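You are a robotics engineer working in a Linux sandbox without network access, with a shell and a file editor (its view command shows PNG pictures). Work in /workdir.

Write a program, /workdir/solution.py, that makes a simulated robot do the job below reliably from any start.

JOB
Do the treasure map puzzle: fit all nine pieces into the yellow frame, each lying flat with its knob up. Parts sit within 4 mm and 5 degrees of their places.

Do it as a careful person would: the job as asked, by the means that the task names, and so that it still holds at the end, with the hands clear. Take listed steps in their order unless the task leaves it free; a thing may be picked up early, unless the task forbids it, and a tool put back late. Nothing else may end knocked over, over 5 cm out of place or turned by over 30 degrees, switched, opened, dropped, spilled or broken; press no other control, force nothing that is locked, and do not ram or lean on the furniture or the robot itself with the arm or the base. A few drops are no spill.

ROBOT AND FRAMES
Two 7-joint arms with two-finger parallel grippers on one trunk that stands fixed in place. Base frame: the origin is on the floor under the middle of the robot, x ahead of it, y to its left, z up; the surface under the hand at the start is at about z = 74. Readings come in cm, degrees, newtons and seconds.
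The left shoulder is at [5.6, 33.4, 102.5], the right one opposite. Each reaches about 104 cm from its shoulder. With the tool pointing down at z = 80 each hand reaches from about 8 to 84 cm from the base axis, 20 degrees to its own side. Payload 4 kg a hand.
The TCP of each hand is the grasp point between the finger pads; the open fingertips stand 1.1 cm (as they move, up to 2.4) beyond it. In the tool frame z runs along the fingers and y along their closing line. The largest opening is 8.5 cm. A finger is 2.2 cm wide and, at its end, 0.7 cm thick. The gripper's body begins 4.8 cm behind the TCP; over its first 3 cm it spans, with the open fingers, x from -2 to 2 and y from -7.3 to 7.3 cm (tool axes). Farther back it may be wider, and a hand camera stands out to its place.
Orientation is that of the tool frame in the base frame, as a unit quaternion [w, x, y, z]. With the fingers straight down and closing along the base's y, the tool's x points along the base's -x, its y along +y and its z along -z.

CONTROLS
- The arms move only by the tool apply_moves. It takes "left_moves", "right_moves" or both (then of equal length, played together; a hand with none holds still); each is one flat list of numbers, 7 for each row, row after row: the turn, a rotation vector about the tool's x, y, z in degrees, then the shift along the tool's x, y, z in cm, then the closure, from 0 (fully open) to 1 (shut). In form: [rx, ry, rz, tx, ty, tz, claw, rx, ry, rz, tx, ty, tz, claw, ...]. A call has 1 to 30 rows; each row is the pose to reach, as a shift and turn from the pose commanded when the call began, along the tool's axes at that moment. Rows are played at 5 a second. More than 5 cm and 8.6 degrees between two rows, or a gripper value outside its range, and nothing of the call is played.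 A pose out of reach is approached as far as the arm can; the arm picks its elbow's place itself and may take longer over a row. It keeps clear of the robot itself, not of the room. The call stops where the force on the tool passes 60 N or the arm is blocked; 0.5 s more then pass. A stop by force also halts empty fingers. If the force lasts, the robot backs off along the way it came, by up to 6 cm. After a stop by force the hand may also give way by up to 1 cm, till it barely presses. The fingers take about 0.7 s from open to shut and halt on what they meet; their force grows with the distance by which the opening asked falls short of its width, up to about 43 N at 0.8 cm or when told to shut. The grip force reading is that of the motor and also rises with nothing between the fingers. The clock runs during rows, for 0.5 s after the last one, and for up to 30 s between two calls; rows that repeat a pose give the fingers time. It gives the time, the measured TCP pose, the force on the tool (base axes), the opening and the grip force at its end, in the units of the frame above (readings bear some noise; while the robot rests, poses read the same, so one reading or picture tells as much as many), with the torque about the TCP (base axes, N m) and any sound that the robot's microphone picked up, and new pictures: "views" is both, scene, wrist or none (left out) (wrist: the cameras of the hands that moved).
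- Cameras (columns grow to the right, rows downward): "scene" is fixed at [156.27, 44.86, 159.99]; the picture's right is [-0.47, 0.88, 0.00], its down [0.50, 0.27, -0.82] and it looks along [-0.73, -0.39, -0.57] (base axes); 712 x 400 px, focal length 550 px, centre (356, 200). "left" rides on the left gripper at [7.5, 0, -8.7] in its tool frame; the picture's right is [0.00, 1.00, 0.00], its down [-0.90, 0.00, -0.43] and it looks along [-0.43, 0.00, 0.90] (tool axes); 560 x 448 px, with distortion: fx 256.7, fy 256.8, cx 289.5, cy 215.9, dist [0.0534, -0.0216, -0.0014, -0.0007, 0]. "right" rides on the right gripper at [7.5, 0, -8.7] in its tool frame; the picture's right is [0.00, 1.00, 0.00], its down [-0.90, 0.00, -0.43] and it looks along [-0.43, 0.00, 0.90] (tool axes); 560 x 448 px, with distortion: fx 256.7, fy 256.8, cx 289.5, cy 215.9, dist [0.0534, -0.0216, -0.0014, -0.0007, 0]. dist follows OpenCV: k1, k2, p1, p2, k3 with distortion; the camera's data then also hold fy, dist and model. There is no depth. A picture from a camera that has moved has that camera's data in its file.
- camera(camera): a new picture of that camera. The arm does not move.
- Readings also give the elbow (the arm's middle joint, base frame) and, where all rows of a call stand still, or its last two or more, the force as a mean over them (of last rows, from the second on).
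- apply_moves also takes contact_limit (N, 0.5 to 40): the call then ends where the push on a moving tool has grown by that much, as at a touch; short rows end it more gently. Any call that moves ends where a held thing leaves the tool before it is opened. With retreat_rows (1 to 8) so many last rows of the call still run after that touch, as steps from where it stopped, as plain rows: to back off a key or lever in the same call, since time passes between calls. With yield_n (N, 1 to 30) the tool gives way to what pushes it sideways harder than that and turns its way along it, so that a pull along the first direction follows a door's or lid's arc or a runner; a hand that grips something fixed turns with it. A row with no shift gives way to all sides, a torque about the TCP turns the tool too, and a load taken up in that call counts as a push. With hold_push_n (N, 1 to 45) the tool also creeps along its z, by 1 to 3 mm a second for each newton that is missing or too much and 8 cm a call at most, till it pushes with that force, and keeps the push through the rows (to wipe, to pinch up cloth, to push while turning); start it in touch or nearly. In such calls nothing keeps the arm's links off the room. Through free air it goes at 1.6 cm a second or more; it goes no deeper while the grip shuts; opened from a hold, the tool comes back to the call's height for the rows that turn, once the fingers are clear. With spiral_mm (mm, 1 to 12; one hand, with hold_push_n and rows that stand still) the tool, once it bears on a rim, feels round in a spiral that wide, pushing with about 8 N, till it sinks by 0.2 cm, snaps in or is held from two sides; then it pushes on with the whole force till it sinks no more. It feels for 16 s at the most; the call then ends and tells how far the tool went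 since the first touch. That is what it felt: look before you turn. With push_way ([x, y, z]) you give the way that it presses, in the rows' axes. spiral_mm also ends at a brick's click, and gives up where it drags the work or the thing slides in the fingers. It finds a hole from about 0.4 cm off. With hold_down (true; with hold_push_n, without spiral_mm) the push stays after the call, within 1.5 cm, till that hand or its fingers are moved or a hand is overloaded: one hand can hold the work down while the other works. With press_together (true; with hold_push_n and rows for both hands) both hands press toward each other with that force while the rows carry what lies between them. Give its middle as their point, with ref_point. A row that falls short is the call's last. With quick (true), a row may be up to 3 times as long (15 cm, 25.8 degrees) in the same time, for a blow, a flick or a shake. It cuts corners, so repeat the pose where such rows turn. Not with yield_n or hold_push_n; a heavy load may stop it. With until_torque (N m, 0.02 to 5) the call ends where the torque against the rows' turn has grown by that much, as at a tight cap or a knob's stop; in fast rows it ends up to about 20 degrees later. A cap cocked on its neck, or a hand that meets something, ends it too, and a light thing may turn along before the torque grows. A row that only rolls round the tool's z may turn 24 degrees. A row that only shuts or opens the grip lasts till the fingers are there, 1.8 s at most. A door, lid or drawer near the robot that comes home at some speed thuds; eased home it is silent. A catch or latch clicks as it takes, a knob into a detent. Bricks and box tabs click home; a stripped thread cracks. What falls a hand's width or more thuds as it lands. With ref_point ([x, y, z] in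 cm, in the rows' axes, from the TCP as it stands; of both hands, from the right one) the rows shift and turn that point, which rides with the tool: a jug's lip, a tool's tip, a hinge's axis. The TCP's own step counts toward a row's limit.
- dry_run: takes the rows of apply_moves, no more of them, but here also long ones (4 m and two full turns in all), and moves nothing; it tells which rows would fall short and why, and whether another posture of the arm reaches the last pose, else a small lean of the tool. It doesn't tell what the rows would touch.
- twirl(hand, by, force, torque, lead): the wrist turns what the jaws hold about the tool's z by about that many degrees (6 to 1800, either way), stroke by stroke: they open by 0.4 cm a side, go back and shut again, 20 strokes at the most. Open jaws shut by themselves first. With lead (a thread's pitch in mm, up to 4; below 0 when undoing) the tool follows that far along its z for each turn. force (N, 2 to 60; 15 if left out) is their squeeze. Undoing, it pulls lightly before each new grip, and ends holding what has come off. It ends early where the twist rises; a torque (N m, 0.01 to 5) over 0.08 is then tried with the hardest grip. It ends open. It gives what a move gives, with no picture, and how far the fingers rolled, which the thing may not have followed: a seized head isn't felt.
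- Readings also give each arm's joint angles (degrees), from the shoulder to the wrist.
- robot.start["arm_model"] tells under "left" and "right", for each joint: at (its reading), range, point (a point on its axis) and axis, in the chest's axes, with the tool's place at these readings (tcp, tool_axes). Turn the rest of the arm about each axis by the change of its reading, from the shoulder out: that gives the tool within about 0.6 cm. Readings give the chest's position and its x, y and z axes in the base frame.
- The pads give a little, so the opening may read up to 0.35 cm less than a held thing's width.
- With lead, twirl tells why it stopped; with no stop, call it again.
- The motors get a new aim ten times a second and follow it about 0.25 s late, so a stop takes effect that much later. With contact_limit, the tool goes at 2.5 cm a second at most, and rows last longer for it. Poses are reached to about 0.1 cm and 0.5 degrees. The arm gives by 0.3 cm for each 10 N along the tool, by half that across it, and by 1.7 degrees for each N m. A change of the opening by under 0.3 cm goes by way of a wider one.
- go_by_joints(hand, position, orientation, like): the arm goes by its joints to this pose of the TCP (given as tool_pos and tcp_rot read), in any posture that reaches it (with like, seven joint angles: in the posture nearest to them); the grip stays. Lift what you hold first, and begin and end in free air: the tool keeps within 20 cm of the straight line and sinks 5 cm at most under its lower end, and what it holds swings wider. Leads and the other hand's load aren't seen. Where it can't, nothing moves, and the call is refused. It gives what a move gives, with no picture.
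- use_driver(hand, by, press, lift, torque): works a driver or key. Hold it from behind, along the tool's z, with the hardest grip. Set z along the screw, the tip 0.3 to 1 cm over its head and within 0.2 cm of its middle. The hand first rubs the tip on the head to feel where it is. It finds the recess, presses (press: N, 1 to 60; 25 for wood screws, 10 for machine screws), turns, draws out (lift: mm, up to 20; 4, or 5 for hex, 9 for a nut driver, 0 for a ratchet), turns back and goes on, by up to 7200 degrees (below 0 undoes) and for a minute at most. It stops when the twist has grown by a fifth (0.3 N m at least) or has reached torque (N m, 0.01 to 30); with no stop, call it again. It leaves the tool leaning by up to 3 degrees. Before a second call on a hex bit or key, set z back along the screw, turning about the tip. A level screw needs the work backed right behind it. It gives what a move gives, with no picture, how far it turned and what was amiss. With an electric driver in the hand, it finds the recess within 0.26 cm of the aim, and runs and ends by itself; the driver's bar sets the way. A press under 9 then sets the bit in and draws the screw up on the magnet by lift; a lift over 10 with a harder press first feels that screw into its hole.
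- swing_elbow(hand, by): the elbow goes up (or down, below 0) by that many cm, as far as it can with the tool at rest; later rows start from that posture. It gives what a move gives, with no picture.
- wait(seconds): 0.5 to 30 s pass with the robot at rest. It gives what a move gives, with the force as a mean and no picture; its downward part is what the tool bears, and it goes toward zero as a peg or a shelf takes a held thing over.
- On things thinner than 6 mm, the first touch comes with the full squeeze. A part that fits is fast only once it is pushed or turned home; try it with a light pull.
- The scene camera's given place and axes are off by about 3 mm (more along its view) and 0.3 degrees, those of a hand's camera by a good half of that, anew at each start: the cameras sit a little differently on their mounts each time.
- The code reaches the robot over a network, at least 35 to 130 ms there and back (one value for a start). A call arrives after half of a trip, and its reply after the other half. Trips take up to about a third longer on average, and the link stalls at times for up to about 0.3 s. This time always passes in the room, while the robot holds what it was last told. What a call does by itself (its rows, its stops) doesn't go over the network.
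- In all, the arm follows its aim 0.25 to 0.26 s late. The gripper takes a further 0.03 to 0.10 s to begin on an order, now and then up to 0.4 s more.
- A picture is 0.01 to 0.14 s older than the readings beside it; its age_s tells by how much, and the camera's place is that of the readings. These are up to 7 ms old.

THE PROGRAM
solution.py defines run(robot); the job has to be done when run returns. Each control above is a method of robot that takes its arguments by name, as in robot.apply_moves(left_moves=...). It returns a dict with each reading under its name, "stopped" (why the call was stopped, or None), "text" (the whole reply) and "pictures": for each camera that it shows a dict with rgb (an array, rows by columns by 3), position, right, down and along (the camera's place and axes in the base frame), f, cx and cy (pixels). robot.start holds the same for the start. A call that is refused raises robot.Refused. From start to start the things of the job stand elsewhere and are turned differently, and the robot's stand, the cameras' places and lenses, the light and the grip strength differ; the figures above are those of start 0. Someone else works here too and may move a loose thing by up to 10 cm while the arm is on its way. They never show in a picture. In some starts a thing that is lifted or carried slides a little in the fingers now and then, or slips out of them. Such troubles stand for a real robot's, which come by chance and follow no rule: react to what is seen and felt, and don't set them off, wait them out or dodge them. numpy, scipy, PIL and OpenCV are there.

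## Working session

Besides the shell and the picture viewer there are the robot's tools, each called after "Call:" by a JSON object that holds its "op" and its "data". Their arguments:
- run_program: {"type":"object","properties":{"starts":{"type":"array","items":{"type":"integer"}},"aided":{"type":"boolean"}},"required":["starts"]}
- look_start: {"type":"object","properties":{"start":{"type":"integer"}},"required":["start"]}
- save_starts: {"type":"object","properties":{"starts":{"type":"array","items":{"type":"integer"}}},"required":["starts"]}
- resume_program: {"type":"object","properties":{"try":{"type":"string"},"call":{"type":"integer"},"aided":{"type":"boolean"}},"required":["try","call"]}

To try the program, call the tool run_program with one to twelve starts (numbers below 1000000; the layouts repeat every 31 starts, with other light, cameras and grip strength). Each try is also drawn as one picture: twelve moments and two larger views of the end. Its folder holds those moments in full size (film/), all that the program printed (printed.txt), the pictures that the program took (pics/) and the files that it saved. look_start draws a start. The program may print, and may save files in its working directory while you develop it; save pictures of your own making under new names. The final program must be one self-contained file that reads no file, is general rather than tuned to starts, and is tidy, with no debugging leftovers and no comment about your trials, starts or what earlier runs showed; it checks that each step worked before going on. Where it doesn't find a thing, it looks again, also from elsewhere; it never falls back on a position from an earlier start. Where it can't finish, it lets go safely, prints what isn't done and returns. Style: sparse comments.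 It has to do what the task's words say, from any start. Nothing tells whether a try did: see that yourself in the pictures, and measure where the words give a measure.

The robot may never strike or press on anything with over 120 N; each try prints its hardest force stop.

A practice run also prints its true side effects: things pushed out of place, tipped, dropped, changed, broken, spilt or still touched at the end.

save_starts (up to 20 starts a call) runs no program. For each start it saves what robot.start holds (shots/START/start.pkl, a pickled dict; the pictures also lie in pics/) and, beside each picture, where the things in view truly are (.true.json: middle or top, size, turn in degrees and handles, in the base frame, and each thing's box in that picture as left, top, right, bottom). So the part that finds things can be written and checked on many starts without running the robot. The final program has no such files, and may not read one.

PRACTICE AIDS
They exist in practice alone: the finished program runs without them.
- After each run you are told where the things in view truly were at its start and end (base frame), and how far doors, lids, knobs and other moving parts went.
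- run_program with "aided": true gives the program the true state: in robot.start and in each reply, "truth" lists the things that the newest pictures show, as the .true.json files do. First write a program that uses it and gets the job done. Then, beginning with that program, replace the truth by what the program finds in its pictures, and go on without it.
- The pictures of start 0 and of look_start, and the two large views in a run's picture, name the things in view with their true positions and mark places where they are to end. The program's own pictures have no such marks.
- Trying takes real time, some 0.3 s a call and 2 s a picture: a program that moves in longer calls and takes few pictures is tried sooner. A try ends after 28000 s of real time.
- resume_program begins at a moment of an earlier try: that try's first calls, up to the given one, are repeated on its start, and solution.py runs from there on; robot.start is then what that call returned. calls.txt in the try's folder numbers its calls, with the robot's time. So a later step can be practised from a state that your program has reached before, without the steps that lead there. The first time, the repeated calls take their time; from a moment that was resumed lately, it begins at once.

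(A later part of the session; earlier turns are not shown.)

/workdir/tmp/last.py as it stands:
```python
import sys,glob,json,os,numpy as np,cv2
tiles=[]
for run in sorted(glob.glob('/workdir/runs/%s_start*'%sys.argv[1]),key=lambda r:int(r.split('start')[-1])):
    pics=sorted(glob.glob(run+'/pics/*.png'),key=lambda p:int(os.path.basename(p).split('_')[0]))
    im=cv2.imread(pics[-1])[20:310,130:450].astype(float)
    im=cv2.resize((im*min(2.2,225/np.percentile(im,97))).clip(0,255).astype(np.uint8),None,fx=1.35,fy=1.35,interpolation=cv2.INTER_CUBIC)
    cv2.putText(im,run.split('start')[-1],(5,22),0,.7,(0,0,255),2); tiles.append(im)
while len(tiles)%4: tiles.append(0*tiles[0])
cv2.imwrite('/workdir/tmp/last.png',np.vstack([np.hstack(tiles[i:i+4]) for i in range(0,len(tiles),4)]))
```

Call:
{"op": "run_program", "data": {"starts": [21702,22850,24000,25149,26297,27445,28594,29742,30890,32038,33186,34334]}}

```text
start 21702: the program ran to its end; ended at 348 s after 128 calls; force stops 0; side effects: none; picture: runs/016_start21702/film.png
truly, at the start (base frame, cm): puzzle frame middle [65.9, -16.4, 74.7], turned -177.0 degrees; puzzle piece middle [61.1, -54.3, 76.0], turned -13.0 degrees; puzzle piece middle [70.4, 4.9, 76.0], turned -127.0 degrees; puzzle piece middle [60.1, 5.2, 76.0], turned 88.0 degrees; puzzle piece middle [59.6, -42.8, 76.0], turned -112.0 degrees; puzzle piece middle [72.3, -48.1, 76.0], turned 100.0 degrees; puzzle piece middle [70.4, 14.8, 76.0], turned 48.0 degrees; puzzle piece middle [71.3, -37.6, 76.0], turned -65.0 degrees; puzzle piece middle [66.2, 25.1, 76.0], turned 148.0 degrees; puzzle piece middle [61.0, 15.6, 76.0], turned -152.0 degrees; puzzle tray middle [65.5, 15.1, 74.7], turned -92.0 degrees; spare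 puzzle tray middle [66.3, -46.7, 74.7], turned -90.0 degrees; sponge middle [87.0, 20.0, 75.6]
truly, at the end (base frame, cm): puzzle frame middle [65.9, -16.4, 74.7], turned -177.0 degrees; puzzle piece middle [71.3, -11.5, 75.9], turned -177.0 degrees; puzzle piece middle [65.9, -12.2, 75.9], turned -176.0 degrees; puzzle piece middle [60.1, -12.0, 75.9], turned -177.0 degrees; puzzle piece middle [72.1, -16.0, 75.9], turned -176.0 degrees; puzzle piece middle [66.1, -16.1, 75.9], turned -177.0 degrees; puzzle piece middle [60.0, -16.5, 75.9], turned -177.0 degrees; puzzle piece middle [71.8, -20.7, 75.9], turned -177.0 degrees; puzzle piece middle [66.3, -20.4, 75.9], turned -177.0 degrees; puzzle piece middle [60.8, -21.2, 75.9], turned -177.0 degrees; spare puzzle tray middle [66.3, -46.7, 74.7], turned -90.0 degrees
truly, parts that move: game box lid turns from 0 (shut) to 150 (open) degrees: -0 at the start, -0 to -0 on the way, -0 at the end
Setback: the piece of row 2, column 3 does not lie as it did
All nine pieces are fitted.

start 22850: the program ran to its end; ended at 372 s after 140 calls; force stops 0; side effects: none; picture: runs/016_start22850/film.png
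truly, at the start (base frame, cm): puzzle frame middle [71.5, -8.9, 74.7], turned 1.0 degrees; puzzle piece middle [73.9, -48.3, 76.0], turned -13.0 degrees; puzzle piece middle [78.0, 15.1, 76.0], turned -120.0 degrees; puzzle piece middle [67.8, 14.0, 76.0], turned 95.0 degrees; puzzle piece middle [67.7, -31.5, 76.0], turned 88.0 degrees; puzzle piece middle [76.7, -35.0, 76.0], turned -82.0 degrees; puzzle piece middle [76.7, 24.9, 76.0], turned 55.0 degrees; puzzle piece middle [65.5, -40.1, 76.0], turned 79.0 degrees; puzzle piece middle [71.5, 35.4, 76.0], turned 36.0 degrees; puzzle piece middle [64.6, 24.2, 76.0], turned 93.0 degrees; puzzle tray middle [71.8, 24.5, 74.7], turned -85.0 degrees; spare puzzle tray middle [72.0, -37.3, 74.7], turned -93.0 degrees
truly, at the end (base frame, cm): puzzle frame middle [71.5, -8.9, 74.7], turned 1.0 degrees; puzzle piece middle [65.9, -13.6, 75.9], turned 1.0 degrees; puzzle piece middle [71.4, -13.0, 75.9], turned 1.0 degrees; puzzle piece middle [77.1, -13.6, 75.9], turned 1.0 degrees; puzzle piece middle [65.4, -9.0, 75.9], turned 1.0 degrees; puzzle piece middle [71.5, -9.2, 75.9], turned 1.0 degrees; puzzle piece middle [77.5, -9.1, 75.9], turned 0.0 degrees; puzzle piece middle [65.8, -4.4, 75.9], turned 0.0 degrees; puzzle piece middle [71.4, -5.0, 75.9], turned 1.0 degrees; puzzle piece middle [77.0, -4.3, 75.9], turned 1.0 degrees; spare puzzle tray middle [72.0, -37.3, 74.7], turned -93.0 degrees
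truly, parts that move: game box lid turns from 0 (shut) to 150 (open) degrees: -0 at the start, -0 to -0 on the way, -0 at the end
All nine pieces are fitted.

start 24000: the program ran to its end; ended at 315 s after 123 calls; force stops 0; side effects: none; picture: runs/016_start24000/film.png
truly, at the start (base frame, cm): puzzle frame middle [61.4, -10.2, 74.7], turned -84.0 degrees; puzzle piece middle [68.7, -45.6, 76.0], turned 114.0 degrees; puzzle piece middle [68.4, 10.2, 76.0], turned -123.0 degrees; puzzle piece middle [58.2, 9.7, 76.0], turned 92.0 degrees; puzzle piece middle [57.6, -32.2, 76.0], turned -30.0 degrees; puzzle piece middle [58.4, -52.5, 76.0], turned 10.0 degrees; puzzle piece middle [67.7, 20.1, 76.0], turned 52.0 degrees; puzzle piece middle [67.3, -32.5, 76.0], turned -65.0 degrees; puzzle piece middle [55.9, 30.4, 76.0], turned -166.0 degrees; puzzle piece middle [58.3, 20.1, 76.0], turned -148.0 degrees; spare puzzle tray middle [62.4, -41.6, 74.7], turned -90.0 degrees; puzzle tray middle [62.8, 20.0, 74.7], turned -88.0 degrees; sponge middle [82.0, 25.0, 75.6]
truly, at the end (base frame, cm): puzzle frame middle [61.4, -10.2, 74.7], turned -84.0 degrees; puzzle piece middle [56.3, -5.0, 75.9], turned -84.0 degrees; puzzle piece middle [57.4, -10.5, 75.9], turned -84.0 degrees; puzzle piece middle [57.4, -16.2, 75.9], turned -85.0 degrees; puzzle piece middle [60.8, -4.1, 75.9], turned -84.0 degrees; puzzle piece middle [61.2, -10.1, 75.9], turned -83.0 degrees; puzzle piece middle [61.9, -16.3, 75.9], turned -84.0 degrees; puzzle piece middle [65.4, -4.1, 75.9], turned -85.0 degrees; puzzle piece middle [65.4, -9.7, 75.9], turned -84.0 degrees; puzzle piece middle [66.5, -15.2, 75.9], turned -84.0 degrees; spare puzzle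 tray middle [62.4, -41.6, 74.7], turned -90.0 degrees
truly, parts that move: game box lid turns from 0 (shut) to 150 (open) degrees: -0 at the start, -0 to -0 on the way, -0 at the end; dial turns from 0 (shut) to 355 (open) degrees: 0 at the start, 0 to 0 on the way, 0 at the end
All nine pieces are fitted.

start 25149: the program ran to its end; ended at 333 s after 130 calls; force stops 0; side effects: none; picture: runs/016_start25149/film.png
truly, at the start (base frame, cm): puzzle frame middle [60.9, -18.2, 74.7], turned -98.0 degrees; puzzle piece middle [63.8, -58.1, 76.0], turned 177.0 degrees; puzzle piece middle [68.0, 2.3, 76.0], turned -121.0 degrees; puzzle piece middle [59.9, 0.9, 76.0], turned -87.0 degrees; puzzle piece middle [55.6, -36.0, 76.0], turned 180.0 degrees; puzzle piece middle [58.4, -49.7, 76.0], turned -74.0 degrees; puzzle piece middle [67.0, 12.2, 76.0], turned 54.0 degrees; puzzle piece middle [66.0, -41.7, 76.0], turned 96.0 degrees; puzzle piece middle [61.8, 22.0, 76.0], turned 154.0 degrees; puzzle piece middle [57.6, 11.9, 76.0], turned -146.0 degrees; puzzle tray middle [62.2, 11.9, 74.7], turned -86.0 degrees; spare puzzle tray middle [61.9, -47.5, 74.7], turned -89.0 degrees
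truly, at the end (base frame, cm): puzzle frame middle [60.9, -18.2, 74.7], turned -98.0 degrees; puzzle piece middle [57.2, -11.9, 75.9], turned -98.0 degrees; puzzle piece middle [56.8, -17.4, 75.9], turned -97.0 degrees; puzzle piece middle [55.5, -23.0, 75.9], turned -96.0 degrees; puzzle piece middle [61.8, -12.1, 75.9], turned -97.0 degrees; puzzle piece middle [60.7, -18.0, 75.9], turned -98.0 degrees; puzzle piece middle [60.0, -24.0, 75.9], turned -97.0 degrees; puzzle piece middle [66.2, -13.2, 75.9], turned -97.0 degrees; puzzle piece middle [65.0, -18.6, 75.9], turned -97.0 degrees; puzzle piece middle [64.8, -24.2, 75.9], turned -98.0 degrees; spare puzzle tray middle [61.9, -47.5, 74.7], turned -89.0 degrees
truly, parts that move: game box lid turns from 0 (shut) to 150 (open) degrees: -0 at the start, -0 to -0 on the way, -0 at the end
Setback: the piece of row 2, column 1 does not lie as it did
All nine pieces are fitted.

start 26297: the program ran to its end; ended at 441 s after 162 calls; force stops 0; side effects: none; picture: runs/016_start26297/film.png
truly, at the start (base frame, cm): puzzle frame middle [67.4, -7.0, 74.7], turned -90.0 degrees; puzzle piece middle [72.8, -36.9, 76.0], turned -164.0 degrees; puzzle piece middle [74.0, 10.1, 76.0], turned 2.0 degrees; puzzle piece middle [63.3, 16.7, 76.0], turned -81.0 degrees; puzzle piece middle [62.3, -28.0, 76.0], turned -28.0 degrees; puzzle piece middle [73.3, -44.7, 76.0], turned -6.0 degrees; puzzle piece middle [72.6, 20.9, 76.0], turned 91.0 degrees; puzzle piece middle [63.3, -40.7, 76.0], turned 65.0 degrees; puzzle piece middle [64.5, 40.9, 75.3], turned -38.0 degrees; puzzle piece middle [62.9, 29.8, 76.0], turned 165.0 degrees; puzzle tray middle [68.9, 22.0, 74.7], turned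 -87.0 degrees; spare puzzle tray middle [67.4, -37.3, 74.7], turned -88.0 degrees
truly, at the end (base frame, cm): puzzle frame middle [67.4, -7.0, 74.7], turned -90.0 degrees; puzzle piece middle [62.8, -1.3, 75.9], turned -90.0 degrees; puzzle piece middle [63.2, -6.8, 75.9], turned -90.0 degrees; puzzle piece middle [62.7, -12.6, 75.9], turned -90.0 degrees; puzzle piece middle [67.4, -0.9, 75.9], turned -90.0 degrees; puzzle piece middle [67.2, -6.9, 75.9], turned -89.0 degrees; puzzle piece middle [67.2, -13.1, 75.9], turned -90.0 degrees; puzzle piece middle [72.0, -1.4, 75.9], turned -90.0 degrees; puzzle piece middle [71.5, -6.9, 75.9], turned -90.0 degrees; puzzle piece middle [72.0, -12.5, 75.9], turned -90.0 degrees; spare puzzle tray middle [67.4, -37.3, 74.7], turned -88.0 degrees
truly, parts that move: game box lid turns from 0 (shut) to 150 (open) degrees: -0 at the start, -0 to -0 on the way, -0 at the end
Setback: the piece of row 3, column 1 does not lie as it did
Setback: the piece slipped out of the fingers
Setback: the piece slipped out of the fingers
All nine pieces are fitted.

start 27445: the program ran to its end; ended at 317 s after 124 calls; force stops 0; side effects: none; picture: runs/016_start27445/film.png
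truly, at the start (base frame, cm): puzzle frame middle [62.2, -18.3, 74.7], turned -1.0 degrees; puzzle piece middle [57.2, -48.6, 76.0], turned -2.0 degrees; puzzle piece middle [65.1, 2.1, 76.0], turned 88.0 degrees; puzzle piece middle [57.2, 2.4, 76.0], turned 92.0 degrees; puzzle piece middle [65.2, -57.9, 76.0], turned 40.0 degrees; puzzle piece middle [66.6, -49.0, 76.0], turned 178.0 degrees; puzzle piece middle [66.6, 12.8, 76.0], turned 52.0 degrees; puzzle piece middle [58.2, -38.6, 76.0], turned -156.0 degrees; puzzle piece middle [61.6, 22.8, 76.0], turned 152.0 degrees; puzzle piece middle [57.2, 12.8, 76.0], turned -148.0 degrees; puzzle tray middle [61.8, 12.7, 74.7], turned -88.0 degrees; spare puzzle tray middle [61.8, -46.9, 74.7], turned -92.0 degrees; sponge middle [82.0, 20.0, 75.6]; tumbler middle [83.0, -5.0, 78.6], turned -90.0 degrees; clear game tray middle [89.0, -28.5, 75.3], turned -85.0 degrees
truly, at the end (base frame, cm): puzzle frame middle [62.2, -18.3, 74.7], turned -1.0 degrees; puzzle piece middle [56.5, -22.9, 75.9], turned -1.0 degrees; puzzle piece middle [62.0, -22.5, 75.9], turned -1.0 degrees; puzzle piece middle [67.7, -23.2, 75.9], turned -1.0 degrees; puzzle piece middle [56.1, -18.2, 75.9], turned -1.0 degrees; puzzle piece middle [62.1, -18.6, 75.9], turned -1.0 degrees; puzzle piece middle [68.2, -18.6, 75.9], turned -1.0 degrees; puzzle piece middle [56.6, -13.6, 75.9], turned 0.0 degrees; puzzle piece middle [62.2, -14.3, 75.9], turned -1.0 degrees; puzzle piece middle [67.8, -13.9, 75.9], turned -1.0 degrees; spare puzzle tray middle [61.8, -46.9, 74.7], turned -92.0 degrees
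truly, parts that move: game box lid turns from 0 (shut) to 150 (open) degrees: -0 at the start, -0 to -0 on the way, -0 at the end
All nine pieces are fitted.

start 28594: the program ran to its end; ended at 332 s after 124 calls; force stops 0; side effects: none; picture: runs/016_start28594/film.png
truly, at the start (base frame, cm): puzzle frame middle [63.3, -6.3, 74.7], turned -87.0 degrees; puzzle piece middle [70.0, -45.8, 76.0], turned 74.0 degrees; puzzle piece middle [68.9, 12.8, 76.0], turned -127.0 degrees; puzzle piece middle [58.6, 12.9, 76.0], turned 88.0 degrees; puzzle piece middle [60.7, -46.2, 76.0], turned -178.0 degrees; puzzle piece middle [67.9, -37.5, 76.0], turned 180.0 degrees; puzzle piece middle [68.7, 22.7, 76.0], turned 48.0 degrees; puzzle piece middle [58.4, -35.6, 76.0], turned 19.0 degrees; puzzle piece middle [60.0, 34.2, 76.0], turned -87.0 degrees; puzzle piece middle [59.4, 23.3, 76.0], turned -152.0 degrees; puzzle tray middle [63.9, 22.9, 74.7], turned -92.0 degrees; spare puzzle tray middle [63.0, -35.5, 74.7], turned -90.0 degrees; sponge middle [82.0, 30.0, 75.6]; tumbler middle [83.0, 5.0, 78.6], turned -90.0 degrees
truly, at the end (base frame, cm): puzzle frame middle [63.3, -6.4, 74.7], turned -87.0 degrees; puzzle piece middle [58.5, -0.9, 75.9], turned -86.0 degrees; puzzle piece middle [59.2, -6.4, 75.9], turned -88.0 degrees; puzzle piece middle [58.9, -12.2, 75.9], turned -87.0 degrees; puzzle piece middle [63.1, -0.3, 75.9], turned -87.0 degrees; puzzle piece middle [63.1, -6.3, 75.9], turned -88.0 degrees; puzzle piece middle [63.3, -12.5, 75.9], turned -87.0 degrees; puzzle piece middle [67.7, -0.5, 75.9], turned -87.0 degrees; puzzle piece middle [67.3, -6.1, 75.9], turned -87.0 degrees; puzzle piece middle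 [68.1, -11.7, 75.9], turned -87.0 degrees; spare puzzle tray middle [63.0, -35.5, 74.7], turned -90.0 degrees
truly, parts that move: game box lid turns from 0 (shut) to 150 (open) degrees: -0 at the start, -0 to -0 on the way, -0 at the end
All nine pieces are fitted.

start 29742: the program ran to its end; ended at 329 s after 124 calls; force stops 0; side effects: none; picture: runs/016_start29742/film.png
truly, at the start (base frame, cm): puzzle frame middle [69.0, -23.6, 74.7], turned -89.0 degrees; puzzle piece middle [62.0, -55.8, 76.0], turned 4.0 degrees; puzzle piece middle [75.6, -1.0, 76.0], turned -97.0 degrees; puzzle piece middle [64.3, -1.1, 76.0], turned 94.0 degrees; puzzle piece middle [60.3, -46.3, 76.0], turned -74.0 degrees; puzzle piece middle [72.8, -63.5, 76.0], turned 14.0 degrees; puzzle piece middle [73.4, 9.7, 76.0], turned 54.0 degrees; puzzle piece middle [70.5, -43.9, 76.0], turned -61.0 degrees; puzzle piece middle [67.2, 20.9, 76.0], turned 2.0 degrees; puzzle piece middle [64.0, 9.3, 76.0], turned -146.0 degrees; puzzle tray middle [68.5, 9.4, 74.7], turned -86.0 degrees; spare puzzle tray middle [66.3, -53.4, 74.7], turned -86.0 degrees; sponge middle [87.0, 15.0, 75.6]
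truly, at the end (base frame, cm): puzzle frame middle [69.0, -23.6, 74.7], turned -88.0 degrees; puzzle piece middle [64.3, -18.1, 75.9], turned -89.0 degrees; puzzle piece middle [64.9, -23.6, 75.9], turned -88.0 degrees; puzzle piece middle [64.5, -29.4, 75.9], turned -89.0 degrees; puzzle piece middle [68.8, -17.5, 75.9], turned -89.0 degrees; puzzle piece middle [68.7, -23.5, 75.9], turned -88.0 degrees; puzzle piece middle [69.0, -29.7, 75.9], turned -88.0 degrees; puzzle piece middle [73.5, -17.9, 75.9], turned -89.0 degrees; puzzle piece middle [73.0, -23.4, 75.9], turned -88.0 degrees; puzzle piece middle [73.7, -29.0, 75.9], turned -88.0 degrees; spare puzzle tray middle [66.3, -53.4, 74.7], turned -86.0 degrees
truly, parts that move: game box lid turns from 0 (shut) to 150 (open) degrees: -0 at the start, -0 to -0 on the way, -0 at the end
All nine pieces are fitted.

start 30890: the program ran to its end; ended at 386 s after 146 calls; force stops 0; side effects: none; picture: runs/016_start30890/film.png
truly, at the start (base frame, cm): puzzle frame middle [54.7, -13.5, 74.7], turned -89.0 degrees; puzzle piece middle [52.9, -43.6, 76.0], turned 0.0 degrees; puzzle piece middle [63.3, 7.0, 76.0], turned -127.0 degrees; puzzle piece middle [53.0, 7.3, 76.0], turned 88.0 degrees; puzzle piece middle [51.9, -35.8, 76.0], turned -113.0 degrees; puzzle piece middle [51.1, -51.5, 76.0], turned -88.0 degrees; puzzle piece middle [63.2, 16.9, 76.0], turned 48.0 degrees; puzzle piece middle [61.8, -33.3, 76.0], turned -11.0 degrees; puzzle piece middle [64.0, 27.5, 76.0], turned 129.0 degrees; puzzle piece middle [53.9, 17.6, 76.0], turned -152.0 degrees; spare puzzle tray middle [57.4, -41.6, 74.7], turned -90.0 degrees; puzzle tray middle [58.4, 17.2, 74.7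], turned -92.0 degrees
truly, at the end (base frame, cm): puzzle frame middle [54.7, -13.3, 74.7], turned -89.0 degrees; puzzle piece middle [50.1, -7.7, 75.9], turned -90.0 degrees; puzzle piece middle [50.5, -13.2, 75.9], turned -89.0 degrees; puzzle piece middle [50.0, -19.0, 75.9], turned -89.0 degrees; puzzle piece middle [54.8, -7.3, 75.9], turned -90.0 degrees; puzzle piece middle [54.5, -13.3, 75.9], turned -90.0 degrees; puzzle piece middle [54.5, -19.4, 75.9], turned -89.0 degrees; puzzle piece middle [59.3, -7.7, 75.9], turned -89.0 degrees; puzzle piece middle [58.7, -13.2, 75.9], turned -89.0 degrees; puzzle piece middle [59.3, -18.7, 75.9], turned -89.0 degrees; spare puzzle tray middle [57.4, -41.6, 74.7], turned -90.0 degrees
truly, parts that move: game box lid turns from 0 (shut) to 150 (open) degrees: -0 at the start, -0 to -0 on the way, -0 at the end
Setback: the piece slipped out of the fingers
All nine pieces are fitted.

start 32038: the program ran to its end; ended at 374 s after 141 calls; force stops 0; side effects: none; picture: runs/016_start32038/film.png
truly, at the start (base frame, cm): puzzle frame middle [61.7, -15.5, 74.7], turned -85.0 degrees; puzzle piece middle [56.2, -59.2, 76.0], turned -16.0 degrees; puzzle piece middle [68.5, 3.9, 76.0], turned -128.0 degrees; puzzle piece middle [58.3, 4.4, 76.0], turned 87.0 degrees; puzzle piece middle [55.9, -48.4, 76.0], turned -85.0 degrees; puzzle piece middle [57.4, -38.8, 76.0], turned -86.0 degrees; puzzle piece middle [68.7, 13.9, 76.0], turned 47.0 degrees; puzzle piece middle [65.5, -37.6, 76.0], turned -62.0 degrees; puzzle piece middle [64.7, 24.2, 76.0], turned 147.0 degrees; puzzle piece middle [59.3, 14.7, 76.0], turned -153.0 degrees; puzzle tray middle [63.8, 14.2, 74.7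], turned -93.0 degrees; spare puzzle tray middle [61.1, -47.0, 74.7], turned -87.0 degrees; sponge middle [82.0, 20.0, 75.6]
truly, at the end (base frame, cm): puzzle frame middle [61.9, -15.5, 74.7], turned -85.0 degrees; puzzle piece middle [56.8, -10.2, 75.9], turned -85.0 degrees; puzzle piece middle [57.7, -15.7, 75.9], turned -85.0 degrees; puzzle piece middle [57.7, -21.4, 75.9], turned -85.0 degrees; puzzle piece middle [61.4, -9.4, 75.9], turned -85.0 degrees; puzzle piece middle [61.6, -15.5, 75.9], turned -85.0 degrees; puzzle piece middle [62.2, -21.5, 75.9], turned -85.0 degrees; puzzle piece middle [66.0, -9.5, 75.9], turned -85.0 degrees; puzzle piece middle [65.8, -15.1, 75.9], turned -85.0 degrees; puzzle piece middle [66.9, -20.6, 75.9], turned -85.0 degrees; spare puzzle tray middle [61.1, -47.0, 74.7], turned -87.0 degrees
truly, parts that move: game box lid turns from 0 (shut) to 150 (open) degrees: -0 at the start, -0 to -0 on the way, -0 at the end
Setback: the piece slipped out of the fingers
All nine pieces are fitted.

start 33186: the program ran to its end; ended at 337 s after 129 calls; force stops 0; side effects: none; picture: runs/016_start33186/film.png
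truly, at the start (base frame, cm): puzzle frame middle [60.0, -16.9, 74.7], turned -95.0 degrees; puzzle piece middle [58.1, -44.9, 76.0], turned -97.0 degrees; puzzle piece middle [66.8, 1.8, 76.0], turned -10.0 degrees; puzzle piece middle [59.5, 2.5, 76.0], turned 92.0 degrees; puzzle piece middle [66.9, -36.0, 76.0], turned -93.0 degrees; puzzle piece middle [68.2, -55.5, 76.0], turned -98.0 degrees; puzzle piece middle [69.1, 12.8, 76.0], turned 52.0 degrees; puzzle piece middle [57.4, -58.5, 76.0], turned -163.0 degrees; puzzle piece middle [62.9, 23.5, 76.0], turned -49.0 degrees; puzzle piece middle [59.6, 12.9, 76.0], turned -148.0 degrees; spare puzzle tray middle [61.5, -47.9, 74.7], turned -85.0 degrees; puzzle tray middle [64.2, 12.7, 74.7], turned -88.0 degrees; tumbler middle [83.0, -5.0, 78.6], turned -90.0 degrees
truly, at the end (base frame, cm): puzzle frame middle [60.0, -16.9, 74.7], turned -95.0 degrees; puzzle piece middle [56.0, -10.9, 75.9], turned -95.0 degrees; puzzle piece middle [55.9, -16.4, 75.9], turned -95.0 degrees; puzzle piece middle [54.9, -22.1, 75.9], turned -95.0 degrees; puzzle piece middle [60.6, -10.9, 75.9], turned -95.0 degrees; puzzle piece middle [59.8, -16.8, 75.9], turned -95.0 degrees; puzzle piece middle [59.3, -22.9, 75.9], turned -95.0 degrees; puzzle piece middle [65.1, -11.7, 75.9], turned -95.0 degrees; puzzle piece middle [64.0, -17.1, 75.9], turned -95.0 degrees; puzzle piece middle [64.1, -22.7, 75.9], turned -94.0 degrees; spare puzzle tray middle [61.5, -47.9, 74.7], turned -85.0 degrees
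truly, parts that move: game box lid turns from 0 (shut) to 150 (open) degrees: -0 at the start, -0 to -0 on the way, -0 at the end
Setback: the piece of row 2, column 2 does not lie as it did
All nine pieces are fitted.

start 34334: the program ran to its end; ended at 330 s after 124 calls; force stops 0; side effects: none; picture: runs/016_start34334/film.png
truly, at the start (base frame, cm): puzzle frame middle [56.1, -9.0, 74.7], turned -99.0 degrees; puzzle piece middle [49.1, -44.8, 76.0], turned 85.0 degrees; puzzle piece middle [62.2, 10.4, 76.0], turned -126.0 degrees; puzzle piece middle [52.0, 10.4, 76.0], turned 89.0 degrees; puzzle piece middle [50.7, -30.8, 76.0], turned -30.0 degrees; puzzle piece middle [58.8, -51.4, 76.0], turned 134.0 degrees; puzzle piece middle [62.0, 20.3, 76.0], turned 49.0 degrees; puzzle piece middle [60.4, -31.0, 76.0], turned -65.0 degrees; puzzle piece middle [57.6, 30.5, 76.0], turned 149.0 degrees; puzzle piece middle [52.6, 20.8, 76.0], turned -151.0 degrees; puzzle tray middle [57.2, 20.4, 74.7], turned -91.0 degrees; spare puzzle tray middle [55.5, -40.2, 74.7], turned -90.0 degrees
truly, at the end (base frame, cm): puzzle frame middle [56.1, -9.0, 74.7], turned -99.0 degrees; puzzle piece middle [52.5, -2.6, 75.9], turned -99.0 degrees; puzzle piece middle [52.0, -8.2, 75.9], turned -100.0 degrees; puzzle piece middle [50.5, -13.8, 75.9], turned -100.0 degrees; puzzle piece middle [57.1, -3.0, 75.9], turned -99.0 degrees; puzzle piece middle [55.8, -9.0, 75.9], turned -100.0 degrees; puzzle piece middle [54.8, -15.0, 75.9], turned -100.0 degrees; puzzle piece middle [61.6, -4.3, 75.9], turned -99.0 degrees; puzzle piece middle [60.0, -9.6, 75.9], turned -100.0 degrees; puzzle piece middle [59.6, -15.3, 75.9], turned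 -99.0 degrees; spare puzzle tray middle [55.5, -40.2, 74.7], turned -90.0 degrees; puzzle tray middle [57.2, 20.4, 74.7], turned -91.0 degrees
truly, parts that move: game box lid turns from 0 (shut) to 150 (open) degrees: -0 at the start, -0 to -0 on the way, -0 at the end
All nine pieces are fitted.
```

```bash
cd /workdir && python3 tmp/last.py 016 && cp tmp/last.png tmp/last016.png
```

```text
(no output)
```

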